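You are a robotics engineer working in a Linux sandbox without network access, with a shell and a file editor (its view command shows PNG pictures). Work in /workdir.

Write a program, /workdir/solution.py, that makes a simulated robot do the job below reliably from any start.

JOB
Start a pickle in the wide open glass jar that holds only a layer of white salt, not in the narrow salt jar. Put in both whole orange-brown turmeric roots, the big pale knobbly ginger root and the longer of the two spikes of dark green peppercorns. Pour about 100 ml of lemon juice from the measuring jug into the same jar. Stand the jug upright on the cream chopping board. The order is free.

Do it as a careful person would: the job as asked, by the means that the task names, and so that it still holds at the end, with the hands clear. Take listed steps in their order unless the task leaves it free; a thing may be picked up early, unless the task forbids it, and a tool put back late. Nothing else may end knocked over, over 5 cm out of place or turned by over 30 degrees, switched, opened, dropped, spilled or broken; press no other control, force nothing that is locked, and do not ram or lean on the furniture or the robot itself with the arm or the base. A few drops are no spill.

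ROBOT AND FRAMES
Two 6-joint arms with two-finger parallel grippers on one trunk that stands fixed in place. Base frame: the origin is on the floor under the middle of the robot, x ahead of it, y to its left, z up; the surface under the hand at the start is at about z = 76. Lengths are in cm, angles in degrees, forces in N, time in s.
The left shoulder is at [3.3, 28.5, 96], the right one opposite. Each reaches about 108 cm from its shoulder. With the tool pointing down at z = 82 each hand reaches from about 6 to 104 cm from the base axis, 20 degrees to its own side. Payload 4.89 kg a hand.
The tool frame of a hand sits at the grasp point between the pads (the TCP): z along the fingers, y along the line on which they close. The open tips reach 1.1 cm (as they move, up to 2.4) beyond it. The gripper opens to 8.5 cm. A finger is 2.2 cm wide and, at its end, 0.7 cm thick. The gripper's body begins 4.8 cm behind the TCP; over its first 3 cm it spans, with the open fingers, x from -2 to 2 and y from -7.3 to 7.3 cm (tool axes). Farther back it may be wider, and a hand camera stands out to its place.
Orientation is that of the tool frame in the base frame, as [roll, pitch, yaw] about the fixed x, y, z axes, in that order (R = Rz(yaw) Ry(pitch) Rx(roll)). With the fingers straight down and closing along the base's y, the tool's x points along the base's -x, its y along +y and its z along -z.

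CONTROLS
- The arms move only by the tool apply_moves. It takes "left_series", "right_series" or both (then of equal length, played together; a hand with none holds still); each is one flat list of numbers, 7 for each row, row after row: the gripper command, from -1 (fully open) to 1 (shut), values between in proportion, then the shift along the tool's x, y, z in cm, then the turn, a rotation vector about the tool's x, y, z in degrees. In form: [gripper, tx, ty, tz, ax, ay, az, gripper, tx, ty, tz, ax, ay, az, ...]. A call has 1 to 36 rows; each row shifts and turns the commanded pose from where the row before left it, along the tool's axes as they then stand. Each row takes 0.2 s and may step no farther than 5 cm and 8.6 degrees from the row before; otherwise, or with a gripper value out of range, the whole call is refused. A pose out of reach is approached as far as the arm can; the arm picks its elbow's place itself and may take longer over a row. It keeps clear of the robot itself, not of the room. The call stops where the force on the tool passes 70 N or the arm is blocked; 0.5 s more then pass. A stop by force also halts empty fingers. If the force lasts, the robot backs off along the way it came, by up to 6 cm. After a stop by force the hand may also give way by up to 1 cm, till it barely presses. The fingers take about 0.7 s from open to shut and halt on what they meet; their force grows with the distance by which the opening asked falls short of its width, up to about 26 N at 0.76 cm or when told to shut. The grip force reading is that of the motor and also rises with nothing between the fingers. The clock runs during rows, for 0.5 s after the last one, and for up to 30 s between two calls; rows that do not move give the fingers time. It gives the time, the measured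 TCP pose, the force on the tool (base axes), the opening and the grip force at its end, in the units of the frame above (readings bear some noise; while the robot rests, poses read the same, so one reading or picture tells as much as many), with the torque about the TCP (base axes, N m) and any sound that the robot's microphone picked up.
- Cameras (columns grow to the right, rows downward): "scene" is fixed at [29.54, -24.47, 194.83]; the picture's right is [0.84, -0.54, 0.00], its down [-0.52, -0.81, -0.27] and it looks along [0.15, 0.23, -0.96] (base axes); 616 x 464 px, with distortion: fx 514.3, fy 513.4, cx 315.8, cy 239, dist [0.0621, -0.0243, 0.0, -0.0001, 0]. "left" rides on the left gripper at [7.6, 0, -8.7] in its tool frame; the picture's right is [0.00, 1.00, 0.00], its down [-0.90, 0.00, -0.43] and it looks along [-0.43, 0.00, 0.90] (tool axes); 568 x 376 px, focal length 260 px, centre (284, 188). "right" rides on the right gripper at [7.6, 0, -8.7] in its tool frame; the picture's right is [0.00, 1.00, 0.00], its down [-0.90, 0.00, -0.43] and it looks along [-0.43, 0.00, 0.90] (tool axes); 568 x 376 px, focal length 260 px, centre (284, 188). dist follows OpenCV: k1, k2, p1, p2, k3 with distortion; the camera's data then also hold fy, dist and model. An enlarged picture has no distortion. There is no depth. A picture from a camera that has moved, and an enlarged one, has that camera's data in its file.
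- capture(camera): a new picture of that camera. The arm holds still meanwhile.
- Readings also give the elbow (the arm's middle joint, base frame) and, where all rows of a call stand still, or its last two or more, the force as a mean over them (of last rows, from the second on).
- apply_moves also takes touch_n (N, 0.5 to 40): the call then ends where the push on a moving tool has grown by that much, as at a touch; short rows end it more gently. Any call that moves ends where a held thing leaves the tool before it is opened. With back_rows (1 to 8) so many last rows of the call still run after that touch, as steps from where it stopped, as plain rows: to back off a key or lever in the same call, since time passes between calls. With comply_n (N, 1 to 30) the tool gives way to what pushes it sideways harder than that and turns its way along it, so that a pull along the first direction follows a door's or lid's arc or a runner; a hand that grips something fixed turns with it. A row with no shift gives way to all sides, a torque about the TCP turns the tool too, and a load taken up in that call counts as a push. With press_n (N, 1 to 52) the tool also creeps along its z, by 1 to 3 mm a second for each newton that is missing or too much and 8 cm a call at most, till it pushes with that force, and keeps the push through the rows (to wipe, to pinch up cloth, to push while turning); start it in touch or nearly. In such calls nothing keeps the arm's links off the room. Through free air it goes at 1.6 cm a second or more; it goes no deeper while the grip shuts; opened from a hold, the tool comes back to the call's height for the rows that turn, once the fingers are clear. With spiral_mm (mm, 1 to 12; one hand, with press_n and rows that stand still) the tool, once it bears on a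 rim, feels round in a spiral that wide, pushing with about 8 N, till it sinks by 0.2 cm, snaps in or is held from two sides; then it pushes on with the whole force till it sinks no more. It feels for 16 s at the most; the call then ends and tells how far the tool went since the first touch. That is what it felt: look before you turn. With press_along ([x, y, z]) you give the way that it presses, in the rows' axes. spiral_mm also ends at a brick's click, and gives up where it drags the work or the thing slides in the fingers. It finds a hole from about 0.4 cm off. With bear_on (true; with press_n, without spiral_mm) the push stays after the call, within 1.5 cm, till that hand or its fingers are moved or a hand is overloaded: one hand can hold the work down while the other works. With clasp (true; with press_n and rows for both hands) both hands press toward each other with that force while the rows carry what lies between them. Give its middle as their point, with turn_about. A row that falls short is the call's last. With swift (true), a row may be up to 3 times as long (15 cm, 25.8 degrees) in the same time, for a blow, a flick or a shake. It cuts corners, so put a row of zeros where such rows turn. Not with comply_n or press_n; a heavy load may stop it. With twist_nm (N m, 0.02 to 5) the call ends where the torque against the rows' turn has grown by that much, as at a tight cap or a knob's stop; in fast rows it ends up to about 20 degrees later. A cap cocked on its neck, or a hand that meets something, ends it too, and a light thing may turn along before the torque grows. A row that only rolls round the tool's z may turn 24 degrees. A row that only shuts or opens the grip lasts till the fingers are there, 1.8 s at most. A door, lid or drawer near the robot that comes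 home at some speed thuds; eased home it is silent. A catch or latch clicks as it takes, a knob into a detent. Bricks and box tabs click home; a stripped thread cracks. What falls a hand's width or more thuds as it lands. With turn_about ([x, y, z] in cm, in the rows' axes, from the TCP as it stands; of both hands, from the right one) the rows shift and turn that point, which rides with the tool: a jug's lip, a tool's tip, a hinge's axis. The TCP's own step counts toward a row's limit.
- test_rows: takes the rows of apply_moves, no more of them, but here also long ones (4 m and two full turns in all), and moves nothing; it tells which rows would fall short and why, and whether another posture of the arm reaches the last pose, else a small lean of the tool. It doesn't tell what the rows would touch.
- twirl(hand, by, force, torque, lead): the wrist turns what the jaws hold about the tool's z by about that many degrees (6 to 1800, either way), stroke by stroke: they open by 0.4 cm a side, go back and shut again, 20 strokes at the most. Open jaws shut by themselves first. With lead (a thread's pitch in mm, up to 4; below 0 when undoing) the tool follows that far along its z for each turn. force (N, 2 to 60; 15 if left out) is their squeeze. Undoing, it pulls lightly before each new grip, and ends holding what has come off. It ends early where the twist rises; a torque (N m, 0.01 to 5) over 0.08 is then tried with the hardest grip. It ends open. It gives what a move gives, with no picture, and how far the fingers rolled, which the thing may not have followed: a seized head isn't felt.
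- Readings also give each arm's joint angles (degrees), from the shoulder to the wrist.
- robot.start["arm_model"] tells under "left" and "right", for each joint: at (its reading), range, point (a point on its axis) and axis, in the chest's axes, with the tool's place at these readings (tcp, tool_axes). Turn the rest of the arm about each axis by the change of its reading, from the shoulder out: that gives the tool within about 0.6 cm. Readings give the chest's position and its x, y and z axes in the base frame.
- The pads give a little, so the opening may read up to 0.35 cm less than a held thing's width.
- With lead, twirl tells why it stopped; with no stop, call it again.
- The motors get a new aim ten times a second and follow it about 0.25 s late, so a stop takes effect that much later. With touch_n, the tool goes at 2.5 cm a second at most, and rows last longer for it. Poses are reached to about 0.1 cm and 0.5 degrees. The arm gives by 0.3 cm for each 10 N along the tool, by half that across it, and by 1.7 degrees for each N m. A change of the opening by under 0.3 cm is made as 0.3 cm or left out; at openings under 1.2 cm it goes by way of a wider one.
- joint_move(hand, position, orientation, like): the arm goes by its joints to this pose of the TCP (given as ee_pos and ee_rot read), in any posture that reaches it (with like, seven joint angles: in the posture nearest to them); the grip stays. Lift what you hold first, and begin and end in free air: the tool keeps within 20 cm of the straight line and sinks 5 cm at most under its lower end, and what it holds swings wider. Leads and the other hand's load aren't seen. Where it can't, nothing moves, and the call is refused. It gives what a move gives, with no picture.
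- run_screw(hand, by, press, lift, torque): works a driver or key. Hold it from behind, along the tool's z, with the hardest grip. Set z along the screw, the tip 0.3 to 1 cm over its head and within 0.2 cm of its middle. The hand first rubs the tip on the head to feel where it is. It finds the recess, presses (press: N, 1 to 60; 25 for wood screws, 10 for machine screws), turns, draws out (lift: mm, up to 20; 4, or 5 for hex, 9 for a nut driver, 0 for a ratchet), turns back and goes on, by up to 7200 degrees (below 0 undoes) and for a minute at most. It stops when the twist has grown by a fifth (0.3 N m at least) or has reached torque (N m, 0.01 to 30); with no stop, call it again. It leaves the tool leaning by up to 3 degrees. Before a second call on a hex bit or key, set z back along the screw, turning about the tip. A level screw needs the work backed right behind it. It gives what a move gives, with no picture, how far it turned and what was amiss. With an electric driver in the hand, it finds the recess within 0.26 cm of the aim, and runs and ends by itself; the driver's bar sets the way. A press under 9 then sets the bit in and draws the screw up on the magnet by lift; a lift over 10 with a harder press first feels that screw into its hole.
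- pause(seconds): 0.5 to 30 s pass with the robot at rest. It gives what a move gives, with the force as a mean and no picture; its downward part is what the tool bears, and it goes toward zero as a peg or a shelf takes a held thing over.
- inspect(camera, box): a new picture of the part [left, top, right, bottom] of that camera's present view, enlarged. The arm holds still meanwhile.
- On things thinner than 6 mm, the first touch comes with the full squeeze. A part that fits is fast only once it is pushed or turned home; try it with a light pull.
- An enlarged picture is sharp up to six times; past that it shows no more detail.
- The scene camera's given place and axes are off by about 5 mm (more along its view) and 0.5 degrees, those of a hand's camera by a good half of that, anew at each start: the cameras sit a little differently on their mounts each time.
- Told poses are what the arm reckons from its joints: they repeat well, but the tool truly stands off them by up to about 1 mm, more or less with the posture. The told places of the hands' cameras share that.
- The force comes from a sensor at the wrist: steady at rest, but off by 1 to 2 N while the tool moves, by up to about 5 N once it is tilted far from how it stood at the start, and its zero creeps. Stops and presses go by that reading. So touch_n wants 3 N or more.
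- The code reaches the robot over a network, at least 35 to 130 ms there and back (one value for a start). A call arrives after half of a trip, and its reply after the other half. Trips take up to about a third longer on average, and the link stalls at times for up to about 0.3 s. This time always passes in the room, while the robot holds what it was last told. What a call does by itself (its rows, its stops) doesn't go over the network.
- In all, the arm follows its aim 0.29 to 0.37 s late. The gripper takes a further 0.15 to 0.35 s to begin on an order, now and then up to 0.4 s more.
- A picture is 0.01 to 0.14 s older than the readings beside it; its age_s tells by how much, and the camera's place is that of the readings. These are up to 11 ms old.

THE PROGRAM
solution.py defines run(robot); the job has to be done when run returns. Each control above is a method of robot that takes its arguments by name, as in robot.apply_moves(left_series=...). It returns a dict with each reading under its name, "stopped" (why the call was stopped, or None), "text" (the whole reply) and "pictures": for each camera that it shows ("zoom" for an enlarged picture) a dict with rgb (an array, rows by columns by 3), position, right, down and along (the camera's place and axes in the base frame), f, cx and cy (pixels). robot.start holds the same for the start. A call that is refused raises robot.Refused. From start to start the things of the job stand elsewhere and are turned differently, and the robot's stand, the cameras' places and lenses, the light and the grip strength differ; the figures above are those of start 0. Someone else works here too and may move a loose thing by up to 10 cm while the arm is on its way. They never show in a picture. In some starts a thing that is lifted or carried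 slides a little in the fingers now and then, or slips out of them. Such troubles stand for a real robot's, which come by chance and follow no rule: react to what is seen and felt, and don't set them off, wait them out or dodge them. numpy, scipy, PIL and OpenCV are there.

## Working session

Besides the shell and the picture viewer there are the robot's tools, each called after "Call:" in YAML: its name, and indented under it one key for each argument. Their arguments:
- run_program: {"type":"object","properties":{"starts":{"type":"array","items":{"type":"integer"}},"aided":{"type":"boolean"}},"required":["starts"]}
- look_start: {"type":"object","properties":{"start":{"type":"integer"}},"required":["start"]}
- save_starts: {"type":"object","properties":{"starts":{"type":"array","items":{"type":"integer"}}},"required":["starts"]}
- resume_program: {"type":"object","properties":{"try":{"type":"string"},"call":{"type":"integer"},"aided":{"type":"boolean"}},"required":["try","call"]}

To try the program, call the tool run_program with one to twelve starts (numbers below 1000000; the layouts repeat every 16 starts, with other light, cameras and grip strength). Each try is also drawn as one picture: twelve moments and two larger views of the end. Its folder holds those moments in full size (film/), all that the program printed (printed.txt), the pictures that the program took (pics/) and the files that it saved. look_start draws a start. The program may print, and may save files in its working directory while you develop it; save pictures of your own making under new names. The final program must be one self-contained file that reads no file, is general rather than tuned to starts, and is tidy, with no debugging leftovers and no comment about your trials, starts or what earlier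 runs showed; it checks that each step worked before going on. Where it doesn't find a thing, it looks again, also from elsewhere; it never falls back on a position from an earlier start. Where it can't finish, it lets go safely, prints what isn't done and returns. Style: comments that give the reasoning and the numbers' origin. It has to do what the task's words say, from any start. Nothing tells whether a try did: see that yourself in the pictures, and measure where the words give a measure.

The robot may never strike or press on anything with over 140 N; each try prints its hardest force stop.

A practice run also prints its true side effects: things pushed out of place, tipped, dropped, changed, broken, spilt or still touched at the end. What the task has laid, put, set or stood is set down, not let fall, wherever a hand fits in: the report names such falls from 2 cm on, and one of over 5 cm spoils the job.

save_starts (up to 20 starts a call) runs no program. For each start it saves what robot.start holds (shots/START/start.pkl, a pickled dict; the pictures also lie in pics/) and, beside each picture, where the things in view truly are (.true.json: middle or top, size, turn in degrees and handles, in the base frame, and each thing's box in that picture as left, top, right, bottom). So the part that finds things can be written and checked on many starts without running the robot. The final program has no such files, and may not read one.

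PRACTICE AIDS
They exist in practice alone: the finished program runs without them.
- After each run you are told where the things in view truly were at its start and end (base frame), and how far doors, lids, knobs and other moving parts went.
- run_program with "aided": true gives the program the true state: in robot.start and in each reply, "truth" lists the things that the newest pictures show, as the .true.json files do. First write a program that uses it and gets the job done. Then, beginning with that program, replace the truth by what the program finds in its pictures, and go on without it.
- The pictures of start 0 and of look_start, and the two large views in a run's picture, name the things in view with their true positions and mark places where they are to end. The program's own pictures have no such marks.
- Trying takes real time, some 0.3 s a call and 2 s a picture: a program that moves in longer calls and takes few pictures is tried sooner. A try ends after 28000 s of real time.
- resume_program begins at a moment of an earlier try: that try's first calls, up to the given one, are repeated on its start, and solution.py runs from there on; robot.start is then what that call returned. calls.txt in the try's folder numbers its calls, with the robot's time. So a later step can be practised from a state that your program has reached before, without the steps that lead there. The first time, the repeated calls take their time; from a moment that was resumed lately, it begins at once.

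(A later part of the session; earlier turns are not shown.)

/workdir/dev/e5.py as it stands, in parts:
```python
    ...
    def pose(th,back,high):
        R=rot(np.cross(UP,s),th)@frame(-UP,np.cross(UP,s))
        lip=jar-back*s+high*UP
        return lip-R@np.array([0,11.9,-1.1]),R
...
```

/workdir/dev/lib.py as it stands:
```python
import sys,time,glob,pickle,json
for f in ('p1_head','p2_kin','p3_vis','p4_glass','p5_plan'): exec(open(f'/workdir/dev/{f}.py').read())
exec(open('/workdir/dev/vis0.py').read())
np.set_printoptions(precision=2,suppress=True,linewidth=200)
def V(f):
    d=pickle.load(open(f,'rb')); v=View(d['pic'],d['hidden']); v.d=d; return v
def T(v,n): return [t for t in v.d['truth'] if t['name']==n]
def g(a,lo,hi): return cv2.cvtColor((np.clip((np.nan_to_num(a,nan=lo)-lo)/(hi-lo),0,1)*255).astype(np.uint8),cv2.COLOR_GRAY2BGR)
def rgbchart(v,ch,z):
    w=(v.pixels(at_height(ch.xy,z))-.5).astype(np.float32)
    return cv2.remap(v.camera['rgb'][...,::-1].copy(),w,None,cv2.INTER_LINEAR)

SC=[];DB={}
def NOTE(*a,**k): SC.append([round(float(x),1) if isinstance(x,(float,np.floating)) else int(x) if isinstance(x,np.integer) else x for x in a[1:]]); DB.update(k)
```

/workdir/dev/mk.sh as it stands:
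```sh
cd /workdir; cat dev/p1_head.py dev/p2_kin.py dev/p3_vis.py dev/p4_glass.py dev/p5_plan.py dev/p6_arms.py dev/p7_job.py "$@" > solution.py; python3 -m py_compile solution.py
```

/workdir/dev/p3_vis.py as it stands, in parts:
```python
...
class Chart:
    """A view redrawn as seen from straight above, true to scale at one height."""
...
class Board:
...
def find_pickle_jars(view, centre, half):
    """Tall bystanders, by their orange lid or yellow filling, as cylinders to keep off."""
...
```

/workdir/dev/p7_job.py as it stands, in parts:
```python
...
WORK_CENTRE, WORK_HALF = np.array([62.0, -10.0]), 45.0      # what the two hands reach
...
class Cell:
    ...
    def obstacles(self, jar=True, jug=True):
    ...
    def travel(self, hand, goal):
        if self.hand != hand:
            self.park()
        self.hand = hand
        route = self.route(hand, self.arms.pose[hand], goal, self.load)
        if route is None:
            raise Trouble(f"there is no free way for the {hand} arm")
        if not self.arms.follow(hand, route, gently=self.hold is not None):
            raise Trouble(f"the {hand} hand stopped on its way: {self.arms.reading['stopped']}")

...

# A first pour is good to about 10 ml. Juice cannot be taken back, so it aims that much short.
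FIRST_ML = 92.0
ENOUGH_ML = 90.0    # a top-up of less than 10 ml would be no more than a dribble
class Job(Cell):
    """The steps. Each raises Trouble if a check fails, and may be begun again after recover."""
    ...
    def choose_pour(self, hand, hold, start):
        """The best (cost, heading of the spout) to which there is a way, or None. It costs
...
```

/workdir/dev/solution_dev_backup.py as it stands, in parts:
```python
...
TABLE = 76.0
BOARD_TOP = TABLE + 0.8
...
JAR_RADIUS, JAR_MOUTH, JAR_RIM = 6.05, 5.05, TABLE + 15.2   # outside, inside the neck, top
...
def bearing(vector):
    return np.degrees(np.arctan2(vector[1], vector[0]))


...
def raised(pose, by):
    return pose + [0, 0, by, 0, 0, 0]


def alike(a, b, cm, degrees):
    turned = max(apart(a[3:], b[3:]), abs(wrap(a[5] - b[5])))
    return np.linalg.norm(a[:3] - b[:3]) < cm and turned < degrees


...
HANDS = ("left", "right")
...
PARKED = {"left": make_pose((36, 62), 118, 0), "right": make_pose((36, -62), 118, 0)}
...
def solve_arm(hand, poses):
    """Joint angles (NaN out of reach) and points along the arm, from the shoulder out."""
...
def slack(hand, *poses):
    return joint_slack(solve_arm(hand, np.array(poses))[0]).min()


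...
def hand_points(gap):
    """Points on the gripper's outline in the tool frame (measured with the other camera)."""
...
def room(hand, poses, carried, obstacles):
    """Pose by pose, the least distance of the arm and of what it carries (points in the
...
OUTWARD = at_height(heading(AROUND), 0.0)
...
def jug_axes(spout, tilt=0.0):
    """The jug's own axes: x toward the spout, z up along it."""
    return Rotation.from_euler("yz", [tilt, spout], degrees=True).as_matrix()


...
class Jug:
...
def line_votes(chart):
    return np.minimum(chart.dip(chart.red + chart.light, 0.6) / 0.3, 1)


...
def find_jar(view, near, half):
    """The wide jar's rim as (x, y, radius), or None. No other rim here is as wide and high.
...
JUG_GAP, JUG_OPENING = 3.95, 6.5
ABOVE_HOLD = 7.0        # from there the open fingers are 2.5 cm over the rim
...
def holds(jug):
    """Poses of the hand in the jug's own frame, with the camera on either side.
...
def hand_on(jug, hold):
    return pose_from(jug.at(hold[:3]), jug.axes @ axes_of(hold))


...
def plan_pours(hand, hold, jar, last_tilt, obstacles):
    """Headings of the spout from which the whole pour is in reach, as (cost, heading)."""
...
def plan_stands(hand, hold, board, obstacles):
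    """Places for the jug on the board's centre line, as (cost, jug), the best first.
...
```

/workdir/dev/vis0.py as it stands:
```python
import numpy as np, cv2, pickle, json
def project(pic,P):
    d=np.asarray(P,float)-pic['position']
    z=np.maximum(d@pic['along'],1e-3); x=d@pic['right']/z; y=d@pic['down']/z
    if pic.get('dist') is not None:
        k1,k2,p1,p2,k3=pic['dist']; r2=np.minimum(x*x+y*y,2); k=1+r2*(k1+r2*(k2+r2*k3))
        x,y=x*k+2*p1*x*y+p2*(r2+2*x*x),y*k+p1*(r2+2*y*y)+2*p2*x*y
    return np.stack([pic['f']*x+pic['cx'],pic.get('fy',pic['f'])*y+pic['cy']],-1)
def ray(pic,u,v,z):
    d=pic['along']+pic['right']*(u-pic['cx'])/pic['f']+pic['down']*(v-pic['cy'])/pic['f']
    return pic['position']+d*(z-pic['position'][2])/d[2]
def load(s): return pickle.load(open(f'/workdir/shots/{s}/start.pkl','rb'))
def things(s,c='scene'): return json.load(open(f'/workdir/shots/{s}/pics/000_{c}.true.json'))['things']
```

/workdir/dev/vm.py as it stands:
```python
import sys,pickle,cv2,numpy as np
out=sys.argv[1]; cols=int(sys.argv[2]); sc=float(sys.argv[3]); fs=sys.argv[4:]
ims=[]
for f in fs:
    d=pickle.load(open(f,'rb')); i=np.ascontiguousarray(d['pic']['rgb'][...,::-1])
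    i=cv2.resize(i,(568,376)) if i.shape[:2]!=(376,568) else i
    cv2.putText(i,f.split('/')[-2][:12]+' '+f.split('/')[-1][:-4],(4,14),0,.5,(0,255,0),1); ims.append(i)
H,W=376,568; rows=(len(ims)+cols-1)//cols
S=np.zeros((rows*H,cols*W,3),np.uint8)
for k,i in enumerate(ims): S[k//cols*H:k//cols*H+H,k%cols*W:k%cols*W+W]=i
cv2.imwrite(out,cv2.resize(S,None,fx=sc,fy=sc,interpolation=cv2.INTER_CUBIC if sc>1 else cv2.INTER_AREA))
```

```bash
cd /workdir && python3 - <<'EOF'
s=open('dev/p7_job.py').read()
s=s.replace('''        self.hand = hand
        route = self.route(hand, self.arms.pose[hand], goal, self.load)
''','''        self.hand = hand
        if alike(self.arms.pose[hand], goal, 0.05, 0.2):
            return
        route = self.route(hand, self.arms.pose[hand], goal, self.load)
''')
s=s.replace('''# A first pour is good to about 10 ml. Juice cannot be taken back, so it aims that much short.
''','''# A first pour is good to about 8 ml. Juice cannot be taken back, so it aims that much short.
''')
open('dev/p7_job.py','w').write(s)
EOF
sh dev/mk.sh dev/shim.py
```

```text
(no output)
```

Call:
run_program:
  starts: [56,57,58,59,60,61,62,63,66,67]
  aided: false

```text
start 56: the program ran to its end; ended at 456 s after 220 calls; force stops 0; side effects: none; picture: runs/026_start56/film.png
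truly, at the start (base frame, cm): turmeric root middle [48.1, -18.8, 76.8], turned 114.0 degrees; wide jar middle [56.8, 22.6, 83.6], turned -74.0 degrees; turmeric root middle [58.3, -20.3, 76.8], turned -99.0 degrees; ginger root middle [84.3, -17.5, 77.4], turned -55.0 degrees; green pepper spike middle [88.5, 12.4, 77.4], turned -138.0 degrees; measuring jug middle [57.9, -0.4, 81.8], turned 75.0 degrees; chopping board top [93.8, 12.1, 76.8], turned 133.0 degrees
truly, at the end (base frame, cm): wide jar middle [56.8, 22.6, 83.6], turned -74.0 degrees; turmeric root middle [56.8, 18.8, 77.5], turned -153.0 degrees; ginger root middle [57.7, 22.7, 82.3], turned 14.0 degrees; green pepper spike middle [53.9, 24.0, 78.4], turned 74.0 degrees; measuring jug middle [91.3, 11.5, 82.6], turned 150.0 degrees; chopping board top [93.8, 12.1, 76.8], turned 133.0 degrees
truly, parts that move: lighter button slides from 0 (shut) to 4 (open) mm: -0 at the start, -0 to -0 on the way, -0 at the end
Done; 95 ml of juice were poured. 3107 s real 26 s cpu

start 57: the program ran to its end; ended at 491 s after 239 calls; force stops 0; side effects: none; picture: runs/026_start57/film.png
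truly, at the start (base frame, cm): turmeric root middle [53.5, 0.7, 76.8], turned -53.0 degrees; wide jar middle [55.4, 19.4, 83.6], turned 4.0 degrees; turmeric root middle [38.5, -23.8, 76.8], turned -173.0 degrees; ginger root middle [58.0, -17.0, 77.4], turned -37.0 degrees; green pepper spike middle [89.6, -10.2, 77.4], turned -115.0 degrees; measuring jug middle [41.3, 10.2, 81.8], turned -101.0 degrees; chopping board top [84.8, -7.8, 76.8], turned 88.0 degrees
truly, at the end (base frame, cm): turmeric root middle [56.8, 22.4, 77.8], turned 115.0 degrees; wide jar middle [55.4, 19.4, 83.6], turned 4.0 degrees; turmeric root middle [58.3, 17.1, 77.7], turned 139.0 degrees; ginger root middle [55.0, 21.2, 81.2], turned 73.0 degrees; measuring jug middle [82.4, -6.6, 82.6], turned 129.0 degrees; chopping board top [84.8, -7.8, 76.8], turned 88.0 degrees
truly, parts that move: lighter button slides from 0 (shut) to 4 (open) mm: -0 at the start, -0 to -0 on the way, -0 at the end
Trouble: the ginger turned in the fingers.
Done; 98 ml of juice were poured. 2764 s real 32 s cpu

start 58: the program ran to its end; ended at 420 s after 198 calls; force stops 0; side effects: none; picture: runs/026_start58/film.png
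truly, at the start (base frame, cm): turmeric root middle [39.5, -6.8, 76.8], turned 9.0 degrees; wide jar middle [55.9, 9.6, 83.6], turned -82.0 degrees; turmeric root middle [29.4, -29.6, 76.8], turned -170.0 degrees; ginger root middle [56.4, -32.7, 77.4], turned -91.0 degrees; green pepper spike middle [86.4, -22.0, 77.4], turned -20.0 degrees; measuring jug middle [61.2, -6.4, 81.8], turned 164.0 degrees; chopping board top [84.9, -22.7, 76.8], turned 88.0 degrees; orange lid middle [73.0, -54.0, 88.9], turned 90.0 degrees
truly, at the end (base frame, cm): turmeric root middle [53.2, 10.9, 77.7], turned 70.0 degrees; wide jar middle [55.9, 9.6, 83.6], turned -82.0 degrees; ginger root middle [54.7, 10.4, 81.1], turned 164.0 degrees; measuring jug middle [84.7, -22.7, 82.6], turned -3.0 degrees; chopping board top [84.9, -22.7, 76.8], turned 88.0 degrees
truly, parts that move: lighter button slides from 0 (shut) to 4 (open) mm: -0 at the start, -0 to -0 on the way, -0 at the end
Done; 108 ml of juice were poured. 2390 s real 25 s cpu

start 59: the program ran to its end; ended at 663 s after 354 calls; force stops 0; side effects: none; picture: runs/026_start59/film.png
truly, at the start (base frame, cm): turmeric root middle [42.6, 19.4, 76.8], turned 169.0 degrees; wide jar middle [65.5, 26.5, 83.6], turned -104.0 degrees; turmeric root middle [44.5, -11.0, 76.8], turned 47.0 degrees; ginger root middle [49.7, -27.8, 77.4], turned 171.0 degrees; green pepper spike middle [78.4, -7.2, 77.4], turned 138.0 degrees; measuring jug middle [41.1, 7.9, 81.8], turned -161.0 degrees; chopping board top [79.8, -7.8, 76.8], turned 88.0 degrees; orange lid middle [68.0, -39.0, 88.9], turned 90.0 degrees; small pickle jar middle [68.0, -39.0, 82.9], turned 90.0 degrees
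truly, at the end (base frame, cm): turmeric root middle [67.0, 29.4, 78.1], turned 128.0 degrees; wide jar middle [65.5, 26.5, 83.6], turned -104.0 degrees; ginger root middle [63.5, 25.4, 81.7], turned 164.0 degrees; measuring jug middle [76.8, -5.3, 82.6], turned 95.0 degrees; chopping board top [79.8, -7.8, 76.8], turned 88.0 degrees
truly, parts that move: lighter button slides from 0 (shut) to 4 (open) mm: -0 at the start, -0 to -0 on the way, -0 at the end
Trouble: the jar is not in sight.
Trouble: the ginger turned in the fingers.
Trouble: the fingers met something above the ginger.
Trouble: the jug is not where it was.
Trouble: the jug is not where it was.
Trouble: the jug is not where it was.
Done; 106 ml of juice were poured. 2745 s real 48 s cpu

start 60: the program ran to its end; ended at 476 s after 234 calls; force stops 0; side effects: none; picture: runs/026_start60/film.png
truly, at the start (base frame, cm): turmeric root middle [27.4, 0.7, 76.8], turned -54.0 degrees; wide jar middle [60.1, 21.7, 83.6], turned 166.0 degrees; turmeric root middle [26.4, -9.9, 76.8], turned -150.0 degrees; ginger root middle [52.1, 2.2, 77.4], turned -164.0 degrees; green pepper spike middle [81.8, -4.7, 77.4], turned -2.0 degrees; measuring jug middle [45.0, 17.3, 81.8], turned -96.0 degrees; chopping board top [79.8, -7.8, 76.8], turned 88.0 degrees; orange lid middle [68.0, -39.0, 88.9], turned 90.0 degrees
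truly, at the end (base frame, cm): wide jar middle [60.1, 21.7, 83.6], turned 166.0 degrees; turmeric root middle [61.4, 18.4, 77.9], turned -141.0 degrees; ginger root middle [57.3, 21.7, 81.8], turned 161.0 degrees; green pepper spike middle [61.3, 23.0, 79.0], turned -136.0 degrees; measuring jug middle [77.5, -6.4, 82.6], turned 111.0 degrees; chopping board top [79.8, -7.8, 76.8], turned 88.0 degrees
truly, parts that move: lighter button slides from 0 (shut) to 4 (open) mm: -0 at the start, -0 to -0 on the way, -0 at the end
Trouble: the ginger turned in the fingers.
Done; 102 ml of juice were poured. 2596 s real 31 s cpu

start 61: the program ran to its end; ended at 435 s after 195 calls; force stops 0; side effects: none; picture: runs/026_start61/film.png
truly, at the start (base frame, cm): turmeric root middle [46.9, -12.5, 76.8], turned 93.0 degrees; wide jar middle [60.1, 17.0, 83.6], turned 90.0 degrees; turmeric root middle [32.5, -42.9, 76.8], turned 166.0 degrees; ginger root middle [62.2, -28.8, 77.4], turned 87.0 degrees; green pepper spike middle [79.8, -15.0, 77.4], turned 164.0 degrees; measuring jug middle [52.5, 0.2, 81.8], turned 108.0 degrees; chopping board top [79.8, -17.8, 76.8], turned 88.0 degrees; orange lid middle [68.0, -49.0, 88.9], turned 90.0 degrees; small pickle jar middle [68.0, -49.0, 82.9], turned 90.0 degrees
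truly, at the end (base frame, cm): wide jar middle [60.1, 17.0, 83.6], turned 90.0 degrees; ginger root middle [61.2, 18.1, 80.9], turned 4.0 degrees; measuring jug middle [77.2, -16.8, 82.6], turned 135.0 degrees; chopping board top [79.8, -17.8, 76.8], turned 88.0 degrees; orange lid middle [68.0, -49.0, 88.9], turned 90.0 degrees
truly, parts that move: lighter button slides from 0 (shut) to 4 (open) mm: -0 at the start, -0 to -0 on the way, -0 at the end
Done; 95 ml of juice were poured. 2089 s real 24 s cpu

start 62: the program ran to its end; ended at 476 s after 249 calls; force stops 0; side effects: none; picture: runs/026_start62/film.png
truly, at the start (base frame, cm): turmeric root middle [41.6, -27.4, 76.8], turned 111.0 degrees; wide jar middle [60.0, 21.6, 83.6], turned 86.0 degrees; turmeric root middle [36.8, -15.3, 76.8], turned -156.0 degrees; ginger root middle [61.1, 4.1, 77.4], turned -55.0 degrees; green pepper spike middle [85.8, -12.3, 77.4], turned 68.0 degrees; measuring jug middle [39.7, 5.4, 81.8], turned 22.0 degrees; chopping board top [84.8, -12.8, 76.8], turned 88.0 degrees; orange lid middle [73.0, -44.0, 88.9], turned 90.0 degrees; green pepper spike middle [69.5, -7.2, 76.5], turned 90.0 degrees
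truly, at the end (base frame, cm): turmeric root middle [60.0, 25.1, 77.7], turned 90.0 degrees; wide jar middle [60.0, 21.6, 83.6], turned 86.0 degrees; ginger root middle [60.5, 20.6, 78.9], turned 12.0 degrees; green pepper spike middle [59.4, 19.3, 79.7], turned 176.0 degrees; measuring jug middle [81.8, -12.5, 82.6], turned 83.0 degrees; chopping board top [84.8, -12.8, 76.8], turned 88.0 degrees
truly, parts that move: lighter button slides from 0 (shut) to 4 (open) mm: -0 at the start, -0 to -0 on the way, -0 at the end
Trouble: the ginger turned in the fingers.
Trouble: no hand can take the jug where it has to go.
Trouble: no hand can take the jug where it has to go.
Trouble: no hand can take the jug where it has to go.
Trouble: no hand can take the jug where it has to go.
Trouble: no hand can take the jug where it has to go.
Not done: 100 ml of juice into the jar. 2173 s real 36 s cpu

start 63: the program ran to its end; ended at 329 s after 163 calls; force stops 0; side effects: none; picture: runs/026_start63/film.png
truly, at the start (base frame, cm): turmeric root middle [31.6, -10.9, 76.8], turned 129.0 degrees; wide jar middle [67.8, 13.1, 83.6], turned -15.0 degrees; turmeric root middle [44.2, -23.8, 76.8], turned -101.0 degrees; ginger root middle [76.8, -36.6, 77.4], turned -4.0 degrees; green pepper spike middle [80.3, -15.4, 77.4], turned 84.0 degrees; measuring jug middle [43.7, 4.2, 81.8], turned 20.0 degrees; chopping board top [84.8, -17.7, 76.8], turned 88.0 degrees; orange lid middle [73.0, -49.0, 88.9], turned 90.0 degrees; small pickle jar middle [73.0, -49.0, 82.9], turned 90.0 degrees
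truly, at the end (base frame, cm): turmeric root middle [70.3, 16.1, 77.8], turned 53.0 degrees; wide jar middle [67.8, 13.1, 83.6], turned -15.0 degrees; ginger root middle [68.0, 11.3, 79.4], turned -4.0 degrees; measuring jug middle [79.1, -16.9, 82.6], turned 122.0 degrees; chopping board top [84.8, -17.7, 76.8], turned 88.0 degrees
truly, parts that move: lighter button slides from 0 (shut) to 4 (open) mm: -0 at the start, -0 to -0 on the way, -0 at the end
Done; 113 ml of juice were poured. 2200 s real 19 s cpu

start 66: the program ran to its end; ended at 369 s after 185 calls; force stops 0; side effects: none; picture: runs/026_start66/film.png
truly, at the start (base frame, cm): turmeric root middle [32.9, -14.4, 76.8], turned -26.0 degrees; wide jar middle [51.4, 7.7, 83.6], turned -140.0 degrees; turmeric root middle [52.9, -22.8, 76.8], turned 74.0 degrees; ginger root middle [53.6, -33.8, 77.4], turned 111.0 degrees; green pepper spike middle [85.3, -17.1, 77.4], turned -29.0 degrees; measuring jug middle [32.8, 0.2, 81.8], turned 0.0 degrees; chopping board top [79.8, -12.7, 76.8], turned 88.0 degrees; orange lid middle [68.0, -44.0, 88.9], turned 90.0 degrees; small pickle jar middle [68.0, -44.0, 82.9], turned 90.0 degrees; big pickle jar middle [75.0, -58.0, 86.2], turned 90.0 degrees
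truly, at the end (base frame, cm): wide jar middle [51.4, 7.7, 83.6], turned -140.0 degrees; turmeric root middle [47.9, 7.0, 77.6], turned -159.0 degrees; ginger root middle [53.2, 8.5, 80.4], turned 16.0 degrees; measuring jug middle [77.5, -11.4, 82.6], turned 119.0 degrees; chopping board top [79.8, -12.7, 76.8], turned 88.0 degrees
Done; 97 ml of juice were poured. 2653 s real 27 s cpu

start 67: the program ran to its end; ended at 330 s after 157 calls; force stops 0; side effects: none; picture: runs/026_start67/film.png
truly, at the start (base frame, cm): turmeric root middle [77.9, -6.7, 76.8], turned 139.0 degrees; wide jar middle [56.7, 16.3, 83.6], turned -74.0 degrees; turmeric root middle [48.9, -12.7, 76.8], turned 3.0 degrees; ginger root middle [83.9, -21.2, 77.4], turned -133.0 degrees; green pepper spike middle [91.1, 14.8, 77.4], turned 95.0 degrees; measuring jug middle [66.6, -0.8, 81.8], turned -166.0 degrees; chopping board top [93.8, 12.1, 76.8], turned 133.0 degrees
truly, at the end (base frame, cm): turmeric root middle [59.3, 15.1, 78.2], turned 129.0 degrees; wide jar middle [56.7, 16.3, 83.6], turned -74.0 degrees; turmeric root middle [55.1, 13.4, 77.7], turned 0.0 degrees; ginger root middle [56.0, 18.2, 81.4], turned 53.0 degrees; green pepper spike middle [58.8, 17.7, 80.6], turned -149.0 degrees; measuring jug middle [91.8, 11.6, 82.6], turned 148.0 degrees; chopping board top [93.8, 12.1, 76.8], turned 133.0 degrees
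truly, parts that move: lighter button slides from 0 (shut) to 4 (open) mm: -0 at the start, -0 to -0 on the way, -0 at the end
Done; 104 ml of juice were poured. 1903 s real 19 s cpu
```

```bash
cd /workdir; cut -c1-200 runs/026_start62/log.txt | sed -n '/pick ginger/,$p' | head -50; echo; cut -c1-220 runs/026_start59/log.txt | sed -n '3,$p' | head -90
```

```text
[189] pick ginger left [ 65.05   1.31  78.43  -0.     0.   130.  ] 3.11
[198] gripped 2.83
[202] lifted 1.81
Trouble: the ginger turned in the fingers.
  !! play 205.9 recover stopped in row 17 (left hand): the force on the tool changed by as much as was asked; the commanded pose now l [-0.07  0.02  2.4   0.08  0.06  0.1 ] [0.7, 0.0, -1.2] []
[222] survey [60.01 21.62] [38.62  5.04 76.  ] 246.03 Board(centre=array([ 85.  , -12.75]), yaw=-1) {'jar': [array([ 89.06, -40.38]), array([57.57, 20.52]), array([86.76,  4.69])], 'jug': [array([38.1
[232] pick ginger left [ 64.27   0.88  78.43  -0.     0.   100.  ] 3.11
[242] gripped 3.04
[245] lifted 3.04
[250] lower 0.17 70 [-0.8  -1.4   2.56] -30
[258] low 3.04 0.0
[268] new area 37.76
[271]   jug [38.61  4.98 76.  ] -158.12 243.49
[274]   jug [38.61  4.99 76.  ] -158.0 244.83
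[274] jug 244.16 0.0
[278] approach left 90.0 (array([-0.03,  0.1 ,  0.  ]), 2.840031952915865, 245.85029724963394)
[284] clamp 3.95 []
[287] clamp 3.95 []
[296] clamp 3.95 []
[308] poured -180 244.16 92.0 44.43 []
[320] board (Board(centre=array([ 86., -13.]), yaw=176), array([ 86., -13.])) [ 82.  -12.7  76.8] []
  !! play 328.4 set_jug_down stopped in row 22 (left hand): the force on the tool changed by as much as was asked; the commanded pose now l [-0.15  0.14  1.33  0.19 -0.37 -0.4 ] [-0.2, 0.2, -0.7] []
[328] set True 0.33 [-0.2, 0.2, -0.7] []
[345]   jug [ 81.65 -13.62  76.8 ] -97.8 154.45
[348]   jug [ 81.64 -13.62  76.8 ] -97.74 155.09
[348] jug 154.77 89.39
Trouble: no hand can take the jug where it has to go.
[367] survey [60.04 21.6 ] [ 81.66 -13.62  76.8 ] 155.47 Board(centre=array([ 85.25, -12.75]), yaw=-1) {'jar': [array([ 89.06, -40.39]), array([86.74,  4.7 ])], 'jug': [array([ 80.39, -13.13])], 'turm
[368]   jug [ 81.66 -13.63  76.8 ] -97.82 155.61
[370]   jug [ 81.67 -13.62  76.8 ] -97.97 155.43
[370] jug 155.52 88.64
Trouble: no hand can take the jug where it has to go.
[390] survey [60.01 21.62] [ 81.63 -13.59  76.8 ] 155.36 Board(centre=array([ 85.  , -12.75]), yaw=-1) {'jar': [array([ 89.05, -40.38]), array([86.77,  4.69])], 'jug': [array([ 80.31, -13.19])], 'turm
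[392]   jug [ 81.64 -13.58  76.8 ] -97.73 155.35
[394]   jug [ 81.64 -13.58  76.8 ] -97.69 155.19
[394] jug 155.27 88.89
Trouble: no hand can take the jug where it has to go.
[413] survey [60.03 21.63] [ 81.64 -13.62  76.8 ] 155.55 Board(centre=array([ 85.  , -12.75]), yaw=-1) {'jar': [array([ 89.07, -40.4 ]), array([86.75,  4.69])], 'jug': [array([ 80.27, -13.19])], 'turm
[415]   jug [ 81.64 -13.62  76.8 ] -97.87 155.68
[416]   jug [ 81.64 -13.62  76.8 ] -97.73 155.9
[416] jug 155.79 88.37
[419]   jug [ 81.64 -13.62  76.8 ] -97.69 155.65
[420]   jug [ 81.64 -13.61  76.8 ] -97.65 155.5
[420] jug 155.58 88.58
Trouble: no hand can take the jug where it has to go.
[443] survey [60.03 21.64] [ 81.64 -13.62  76.8 ] 156.18 Board(centre=array([ 85.  , -12.75]), yaw=-1) {'jar': [array([ 89.06, -40.39]), array([86.75,  4.69])], 'jug': [array([ 80.2 , -13.16])], 'turm
[444]   jug [ 81.64 -13.62  76.8 ] -97.7 156.37
[446]   jug [ 81.64 -13.62  76.8 ] -97.73 156.25
[446] jug 156.31 87.85
Trouble: no hand can take the jug where it has to go.

[42] survey [65.6  26.57] [42.28  8.43 76.  ] 251.11 Board(centre=array([80.  , -6.75]), yaw=-1) {'jar': [array([ 83.43, -34.88]), array([81.47, 10.96])], 'jug': [], 'turmeric': [array([43.13, -9.99]), array([41.55, 20.3
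[59] pick turmeric left [ 44.89 -11.82  78.5   -0.     0.   110.  ] 1.4
[68] gripped 1.68
[71] lifted 1.68
[80] lower -1.22 30 [-0.8  -0.2  -0.51] -150
[86] low 1.63 0.0
   88.2 ['heard: thud']
[95] new area 6.71
[102] pick turmeric left [  44.13   20.26   78.73  -12.86  -15.32 -130.  ] 1.72
[112] gripped 1.49
[115] lifted 1.49
[119] lower -1.66 15 [-1.2  -0.2  -1.05] -150
[125] low 1.49 0.0
   126.4 ['heard: thud']
[133] new area 5.21
[146] pick spike left [79.14 -8.42 79.3   0.    0.   90.  ] 1.08
[156] gripped 1.15
[159] lifted 1.15
[168] lower -1.44 60 [ 0.   -0.2   0.83] -135
[175] low 1.15 0.0
[184] new area 5.18
[196] pick ginger left [ 45.17 -28.46  78.43   0.    -0.   -10.  ] 3.05
[204] gripped 3.05
[208] lifted 3.05
[214]   no sight jar [64.99 26.03] v 23 [('find_jar', 35, array([66.11, 26.96,  5.18])), ('find_jar', 28, array([65.9 , 27.22,  4.87])), ('find_jar', 35, array([66.12, 26.96,  5.19])), ('find_jar', 24, array([65.89, 26.7
Trouble: the jar is not in sight.
[241] survey [66.22 26.61] [42.85  8.37 76.  ] 260.54 Board(centre=array([80.  , -6.75]), yaw=-1) {'jar': [array([ 83.43, -34.87]), array([81.48, 10.94])], 'jug': [array([40.73,  9.58])], 'turmeric': [], 'spike': [array(
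[250] pick ginger left [ 45.52 -28.49  78.43   0.    -0.   -10.  ] 3.11
[258] gripped 2.93
[262] lifted 1.8
Trouble: the ginger turned in the fingers.
  !! play 265.8 recover stopped in row 17 (left hand): the force on the tool changed by as much as was asked; the commanded pose now l [-0.04  0.    2.03  0.    0.   -0.1 ] [0.5, 0.9, 1.2] []
[284] survey [66.19 26.62] [42.85  8.37 76.  ] 259.2 Board(centre=array([80.  , -6.75]), yaw=-1) {'jar': [array([ 83.47, -34.84]), array([81.48, 10.97])], 'jug': [array([40.7 ,  9.63])], 'turmeric': [], 'spike': [array([
[292] pick ginger left [ 46.13 -28.09  78.43   0.    -0.   -40.  ] 3.12
  !! play 299.6 take stopped in row 19 (left hand): the force on the tool changed by as much as was asked; the commanded pose now l [-0.01 -0.07  0.89 -0.15  0.13  0.2 ] [-0.4, 0.8, 0.2] []
Trouble: the fingers met something above the ginger.
[316] survey [66.22 26.59] [42.87  8.37 76.  ] 259.37 Board(centre=array([80.  , -6.75]), yaw=-1) {'jar': [array([ 83.42, -34.88]), array([81.52, 10.97])], 'jug': [array([40.71,  9.63])], 'turmeric': [], 'spike': [array(
[317]   jug [42.86  8.37 76.  ] 19.18 259.11
[318]   jug [42.86  8.37 76.  ] 19.21 259.22
[318] jug 259.16 0.0
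[325] approach left 90.0 (array([-0.98,  0.57,  0.  ]), 0.3232895306023238, 269.5828863363206)
Trouble: the jug is not where it was.
[339] survey [66.21 26.61] [42.86  8.36 76.  ] 259.11 Board(centre=array([80.  , -6.75]), yaw=-1) {'jar': [array([ 83.36, -34.87]), array([81.47, 10.97])], 'jug': [array([40.69,  9.61])], 'turmeric': [], 'spike': [array(
[340]   jug [42.87  8.37 76.  ] 19.2 259.34
[342]   jug [42.87  8.36 76.  ] 19.28 259.24
[342] jug 259.29 0.0
[349] approach left 90.0 (array([-1.01,  0.56,  0.  ]), 0.38077355944520264, 271.1922169217801)
Trouble: the jug is not where it was.
[363] survey [66.24 26.59] [42.87  8.38 76.  ] 259.85 Board(centre=array([80.  , -6.75]), yaw=-1) {'jar': [array([ 83.43, -34.9 ]), array([81.52, 10.97])], 'jug': [array([40.72,  9.58])], 'turmeric': [], 'spike': [array(
[364]   jug [42.87  8.37 76.  ] 19.43 259.46
[366]   jug [42.87  8.37 76.  ] 19.35 259.7
[366] jug 259.58 0.0
[373] approach left 90.0 (array([-0.99,  0.55,  0.  ]), 0.14601396749498008, 270.870816180434)
Trouble: the jug is not where it was.
[386] survey [66.21 26.61] [42.87  8.35 76.  ] 259.17 Board(centre=array([80.  , -6.75]), yaw=-1) {'jar': [array([ 83.47, -34.8 ]), array([81.48, 10.91])], 'jug': [array([40.69,  9.63])], 'turmeric': [], 'spike': [array(
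[388]   jug [42.86  8.36 76.  ] 19.4 259.73
[390]   jug [42.86  8.35 76.  ] 19.39 259.46
[390] jug 259.6 0.0
[396] approach left 90.0 (array([-1.  ,  0.56,  0.  ]), -0.05752039338190684, 271.3857509802514)
Trouble: the jug is not where it was.
[410] survey [66.23 26.61] [42.88  8.36 76.  ] 260.04 Board(centre=array([80.  , -6.75]), yaw=-1) {'jar': [array([ 83.35, -34.77]), array([81.46, 10.92])], 'jug': [array([40.7 ,  9.62])], 'turmeric': [], 'spike': [array(
[412]   jug [42.88  8.36 76.  ] 19.37 259.69
[413]   jug [42.88  8.36 76.  ] 19.33 259.56
[413] jug 259.63 0.0
[420] approach left 90.0 (array([-1.  ,  0.56,  0.  ]), 0.3298918660636332, 270.3369967435874)
Trouble: the jug is not where it was.
[434] survey [66.17 26.59] [42.85  8.37 76.  ] 258.96 Board(centre=array([80.  , -6.75]), yaw=-1) {'jar': [array([ 83.47, -34.84]), array([81.46, 10.91])], 'jug': [array([40.67,  9.6 ])], 'turmeric': [], 'spike': [array(
[436]   jug [42.86  8.37 76.  ] 19.3 259.7
[437]   jug [42.85  8.37 76.  ] 19.27 259.22
[437] jug 259.46 0.0
[444] approach left 90.0 (array([-0.99,  0.55,  0.  ]), 0.7714929287160999, 267.43029788073534)
Trouble: the jug is not where it was.
[458] survey [66.2 26.6] [42.88  8.35 76.  ] 259.35 Board(centre=array([80.  , -6.75]), yaw=-1) {'jar': [array([ 83.4 , -34.77]), array([81.43, 10.93])], 'jug': [array([40.69,  9.63])], 'turmeric': [], 'spike': [array([8
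[466] pick ginger left [ 46.18 -28.09  78.43   0.    -0.   -40.  ] 3.12
[477] gripped 3.05
[480] lifted 3.05
[485] lower 0.1 70 [-0.8  -1.4   2.56] 45
[493] low 3.0 0.0
[503] new area 23.78
[506]   jug [42.73  8.8  76.  ] 20.2 259.68
[509]   jug [42.72  8.82 76.  ] 20.1 260.58
[509] jug 260.13 0.0
[514] approach left 90.0 (array([-0.85,  0.1 ,  0.  ]), -0.7612418559908178, 271.4522779897214)
[522] clamp 3.96 []
[525] clamp 3.96 []
[542] clamp 3.96 []
[554] poured -180 260.13 92.0 43.06 []
[565]   no sight board [80.   -6.75] v 84 []
[565] board None [77.  -6.7 76.8] []
  !! play 574.0 set_jug_down stopped in row 24 (left hand): the force on the tool changed by as much as was asked; the commanded pose now l [ 0.07 -0.13  1.2   0.19 -0.2  -0.21] [-0.2, 0.8, -1.7] []
```

```bash
cd /workdir && grep -h "align" runs/026_start*/log.txt | cut -c1-160; echo; head -3 runs/026_start59/log.txt | cut -c1-200;  tail -12 runs/026_start59/log.txt | cut -c1-200; grep -c "" runs/026_start59/log.txt; for r in runs/026*; do echo $r $(grep -E "^\[[0-9]+\] jug " $r/log.txt | awk '{print $4}' | tr '\n' ' ') '|' $(grep -E "approach" $r/log.txt | sed 's/.*array(\[\(.*\)\]).*/\1/' | tr '\n' ';'); done
```

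```text
[19] align left [ 0.04  0.43 -0.23] [array([57.  , 22.13,  5.07]), array([56.77, 22.97,  5.03])]
[36] align right [-0.11 -0.24  0.06] [array([56.71, 22.81,  5.15]), array([56.88, 22.32,  5.08])]
[21] align left [ 0.59  0.34 -0.59] [array([55.91, 19.18,  4.96]), array([54.97, 19.54,  4.96])]
[40] align right [ 0.25  0.   -0.34] [array([55.41, 19.43,  5.01]), array([55.16, 19.44,  5.03])]
[26] align right [0.07 0.13 0.06] [array([55.87,  9.79,  5.1 ]), array([55.84,  9.48,  5.13])]
[43] align left [ 0.15 -0.28  0.37] [array([56.24,  9.9 ,  5.21]), array([55.67,  9.33,  5.17])]
[20] align left [-0.87  0.18 -0.11] [array([63.89, 26.93,  5.03]), array([65.71, 26.65,  5.12])]
[39] align right [-0.1  -0.34 -0.27] [array([65.35, 26.95,  5.02]), array([65.73, 26.27,  5.05])]
[21] align left [ 0.43  0.01 -0.66] [array([60.34, 21.74,  4.95]), array([59.95, 21.62,  4.95])]
[39] align right [-0.23  0.18 -0.47] [array([59.71, 21.42,  4.99]), array([60.49, 21.78,  4.99])]
[20] align left [ 0.38  0.02 -0.98] [array([60.29, 17.04,  4.87]), array([60.21, 17.06,  4.88])]
[40] align right [-0.05  0.25 -0.28] [array([60.02, 16.68,  5.02]), array([60.31, 17.19,  5.05])]
[22] align left [-0.31 -0.2   0.01] [array([59.63, 21.69,  5.09]), array([60.34, 21.52,  5.12])]
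[40] align right [ 0.35 -0.03 -0.4 ] [array([60.21, 21.58,  4.98]), array([59.8 , 21.52,  5.02])]
[22] align left [ 0.39  0.36 -1.  ] [array([67.84, 12.72,  4.87]), array([67.76, 13.41,  4.87])]
[40] align right [-0.16 -0.38  0.21] [array([67.8 , 13.43,  5.15]), array([67.98, 12.66,  5.15])]
[19] align left [ 0.15 -0.08 -0.27] [array([51.54,  7.79,  5.06]), array([51.42,  7.63,  5.01])]
[38] align right [ 0.18 -0.07 -0.35] [array([51.51,  7.71,  5.04]), array([51.38,  7.57,  5.  ])]
[22] align left [ 0.21  0.12 -0.51] [array([56.73, 16.18,  5.  ]), array([56.68, 16.42,  4.96])]
[40] align right [-0.2  -0.28 -0.01] [array([56.52, 16.61,  5.11]), array([56.93, 16.05,  5.08])]

[20] align left [-0.87  0.18 -0.11] [array([63.89, 26.93,  5.03]), array([65.71, 26.65,  5.12])]
[39] align right [-0.1  -0.34 -0.27] [array([65.35, 26.95,  5.02]), array([65.73, 26.27,  5.05])]
[42] survey [65.6  26.57] [42.28  8.43 76.  ] 251.11 Board(centre=array([80.  , -6.75]), yaw=-1) {'jar': [array([ 83.43, -34.88]), array([81.47, 10.96])], 'jug': [], 'turmeric': [array([43.13, -9.99])
[620] poured -180 177.24 17.11 49.99 []
[632]   no sight board [80.   -6.75] v 89 []
[632] board None [77.  -6.7 76.8] []
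  !! play 639.9 set_jug_down stopped in row 21 (left hand): the force on the tool changed by as much as was asked; the commanded pose now l [-0.05  0.05  1.23 -0.   -0.1   0.  ] [0.1, 0.5, -1.8] []
[640] set True 0.23 [0.1, 0.5, -1.8] []
[650]   jug [77.39 -6.33 76.8 ] -84.13 154.99
[652]   jug [77.44 -6.35 76.8 ] -84.21 154.48
[652] jug 154.73 105.39
[655]   jug [77.41 -6.33 76.8 ] -84.11 154.31
[656]   jug [77.43 -6.33 76.8 ] -84.21 153.6
[656] jug 153.96 106.17
Done; 106 ml of juice were poured.
112
runs/026_start56 0.0 83.18 89.68 95.14 95.21 | 0.12, 0.02, 0. ;-0.06, -0.02, 0. ;-0.03, -0. , 0. ;
runs/026_start57 0.0 85.29 85.06 97.66 97.8 | 0.14, 0.04, 0. ;-0.02, 0.11, 0. ;-0.09, 0.01, 0. ;
runs/026_start58 0.0 88.62 108.39 107.69 | -0.01, -0.02, 0. ;0.06, 0.03, 0. ;
runs/026_start59 0.0 0.0 0.0 0.0 0.0 0.0 0.0 82.89 105.39 106.17 | -0.98, 0.57, 0. ;-1.01, 0.56, 0. ;-0.99, 0.55, 0. ;-1. , 0.56, 0. ;-1. , 0.56, 0. ;-0.99, 0.55, 0. ;-0.85, 0.1 , 0. ;0.07, 0.23, 0. ;
runs/026_start60 0.0 79.78 89.98 102.62 102.43 | -0.15, -0.09, 0. ;-0.01, 0.01, 0. ;-0.1 , 0.08, 0. ;
runs/026_start61 0.0 80.46 95.63 95.48 | -0.13, 0.06, 0. ;0.07, 0.12, 0. ;
runs/026_start62 0.0 89.39 88.64 88.89 88.37 88.58 87.85 89.0 | -0.03, 0.1 , 0. ;
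runs/026_start63 0.0 112.53 113.44 | -0.19, -0.05, 0. ;
runs/026_start66 0.0 80.02 96.93 96.87 | -0.04, -0.03, 0. ;-0.06, -0.02, 0. ;
runs/026_start67 0.0 103.43 103.71 | -0.11, -0.12, 0. ;
```

```bash
cd /workdir && cat > dev/joblib.py <<'EOF'
exec(open('/workdir/dev/lib.py').read())
exec(open('/workdir/dev/p6_arms.py').read()); exec(open('/workdir/dev/p7_job.py').read())
def DBG(*a): pass
class FakeArms: 
    def __init__(s): s.pose=dict(PARKED)
def fake(jar,jug,spout,board,byaw,level=4.0,by=(),floor=TABLE,full=250):
    j=Job.__new__(Job); j.arms=FakeArms(); j.hand=j.load=j.hold=None; j.jar=np.array(jar,float); j.board=Board(np.array(board,float),byaw)
    j.jug=Jug(np.array([*jug,floor],float),jug_axes(spout),level); j.bystanders=list(by); j.full=full; j.poured=0; j.salt_jars=[]
    return j
EOF
cat > /tmp/a.py <<'EOF'
exec(open('/workdir/dev/joblib.py').read())
v=V(glob.glob('runs/026_start62/v001*')[0]); by=find_pickle_jars(v,WORK_CENTRE,WORK_HALF); print(by)
j=fake((60,21.6),(81.65,-13.62),-97.8,(85,-12.75),-1,3.3,by,BOARD_TOP,244)
for hand,hold in product(HANDS,holds(j.jug)):
    grasp=hand_on(j.jug,hold); poses=np.linspace(grasp,raised(grasp,ABOVE_HOLD),3)
    print(hand,hold[5],grasp,slack(hand,*poses),solve_arm(hand,poses)[0][[0,-1]].round(),room(hand,poses,hand_points(JUG_OPENING),j.obstacles(jug=False)).min(), j.choose_pour(hand,hold,raised(grasp,3)), len(plan_pours(hand,hold,j.jar,65,j.obstacles(False,False))))
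print([(round(c,1),s.foot[:2],round(bearing(s.axes[:,0]))) for c,s in plan_stands('left',holds(j.jug)[0],j.board,j.obstacles(jug=False))[:8]])
print([(round(c,1),s.foot[:2],round(bearing(s.axes[:,0]))) for c,s in plan_stands('right',holds(j.jug)[0],j.board,j.obstacles(jug=False))[:8]])
EOF
python3 /tmp/a.py; python3 dev/vm.py /tmp/m.png 2 1 runs/026_start59/v00[2-4]* runs/026_start59/v023*
```

```text
[(72.97222137451172, -44.91666793823242, 5.278690338134766, 91.0), (84.875, 38.875, 4.245288610458374, 91.0), (91.25, 40.375, 4.242880344390869, 91.0), (97.95873260498047, 39.86064529418945, 4.044361591339111, 91.0)]
left 90.0 [82.5  -7.43 85.9  -0.48 -3.47 -7.8 ] -90.0 [[24. 71. 18. 91. 87. 16.]
 [24. nan nan nan 87. 16.]] -85.0 None 26
left -90.0 [ 82.5   -7.43  85.9   -0.48  -3.47 172.2 ] -90.0 [[  24.   71.   18.   91.   87. -164.]
 [  24.   nan   nan   nan   87. -164.]] -85.0 None 29
right 90.0 [82.5  -7.43 85.9  -0.48 -3.47 -7.8 ] 32.344371260911416 [[ 16.  57.  47. 102.  93.  24.]
 [ 16.  55.  40.  93.  93.  24.]] 8.032822612562958 None 0
right -90.0 [ 82.5   -7.43  85.9   -0.48  -3.47 172.2 ] 13.907316204095252 [[  16.   57.   47.  102.   93. -156.]
 [  16.   55.   40.   93.   93. -156.]] 8.032822612562963 None 0
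[(0, array([ 82. , -12.7]), -45), (0, array([ 82. , -12.7]), -30), (0, array([ 82. , -12.7]), -15), (0, array([ 82. , -12.7]), 0), (3.0, array([ 80.5 , -12.67]), -45), (3.0, array([ 80.5 , -12.67]), -30), (3.0, array([ 80.5 , -12.67]), -15), (3.0, array([ 80.5 , -12.67]), 0)]
[(0, array([ 82. , -12.7]), -60), (0, array([ 82. , -12.7]), -45), (0, array([ 82. , -12.7]), -30), (0, array([ 82. , -12.7]), -15), (0, array([ 82. , -12.7]), 0), (0, array([ 82. , -12.7]), 15), (0, array([ 82. , -12.7]), 30), (0, array([ 82. , -12.7]), 45)]
```

View /tmp/m.png

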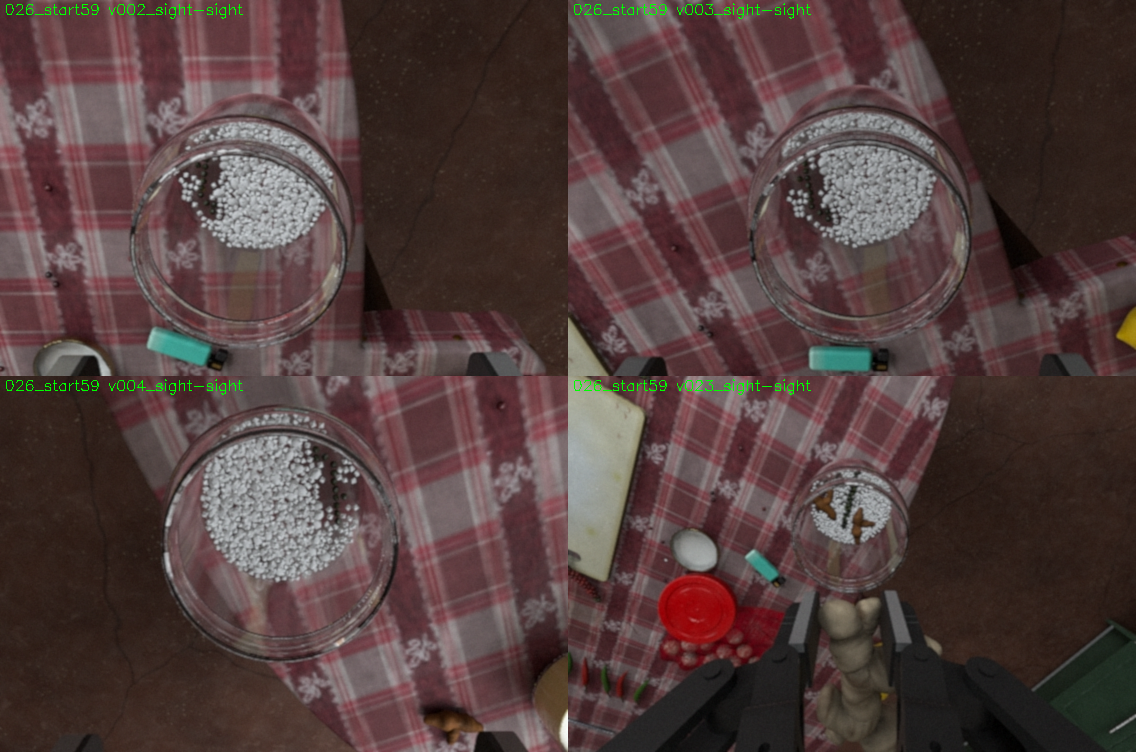

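```bash
cd /workdir && cat > /tmp/a.py <<'EOF'
exec(open('/workdir/dev/lib.py').read())
out=pickle.load(open('dev/ringstat.pkl','rb'))
a=[o for o in out if o[1]<4 and o[4] is not None and o[3]>0.4]
print(len(a),np.percentile([o[4] for o in a],[50,90,99,100]),[(o[0][14:30],round(o[4],1),round(o[3],2)) for o in a if o[4]>0.9])
ims=[]
for f,c in (('runs/026_start59/v003*',(65.5,26.5)),('runs/026_start59/v004*',(65.5,26.5)),('runs/026_start57/v003*',(55.4,19.4))):
    v=V(glob.glob(f)[0]); c=np.array(c); SC.clear()
    ring,sh=find_jar(v,c,12); print(f,ring,sh,v.position,SC)
    ch=Chart(v,JAR_RIM,c,8,0.04); im=rgbchart(v,ch,JAR_RIM); im2=g(line_votes(ch),0,1)
    for q in (ring[:2]+ring[2]*OUTWARD[:,:2]-ch.xy[0,0])/ch.cell: cv2.circle(im,(int(q[1]),int(q[0])),1,(0,255,0),-1)
    ims.append(np.vstack([im,im2]))
cv2.imwrite('/tmp/m.png',np.hstack(ims))
EOF
python3 /tmp/a.py
```

```text
398 [0.13 0.34 0.52 1.22] [('018_start42/v002', np.float64(1.2), np.float64(0.52))]
runs/026_start59/v003* [63.89 26.93  5.03] 0.5888888888888889 [ 56.61  29.44 112.94] [[49, array([65.28, 26.51,  5.14])], [53, array([63.89, 26.93,  5.03])], [46, array([65.28, 26.5 ,  5.14])]]
runs/026_start59/v004* [65.71 26.65  5.12] 0.7444444444444445 [ 70.94  24.25 112.94] [[67, array([65.71, 26.65,  5.12])], [66, array([65.71, 26.66,  5.12])], [66, array([65.71, 26.66,  5.12])]]
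runs/026_start57/v003* [55.91 19.18  4.96] 0.7666666666666667 [ 48.66  16.35 113.02] [[68, array([55.91, 19.18,  4.97])], [69, array([55.91, 19.18,  4.96])], [52, array([55.86, 19.25,  5.03])]]
```

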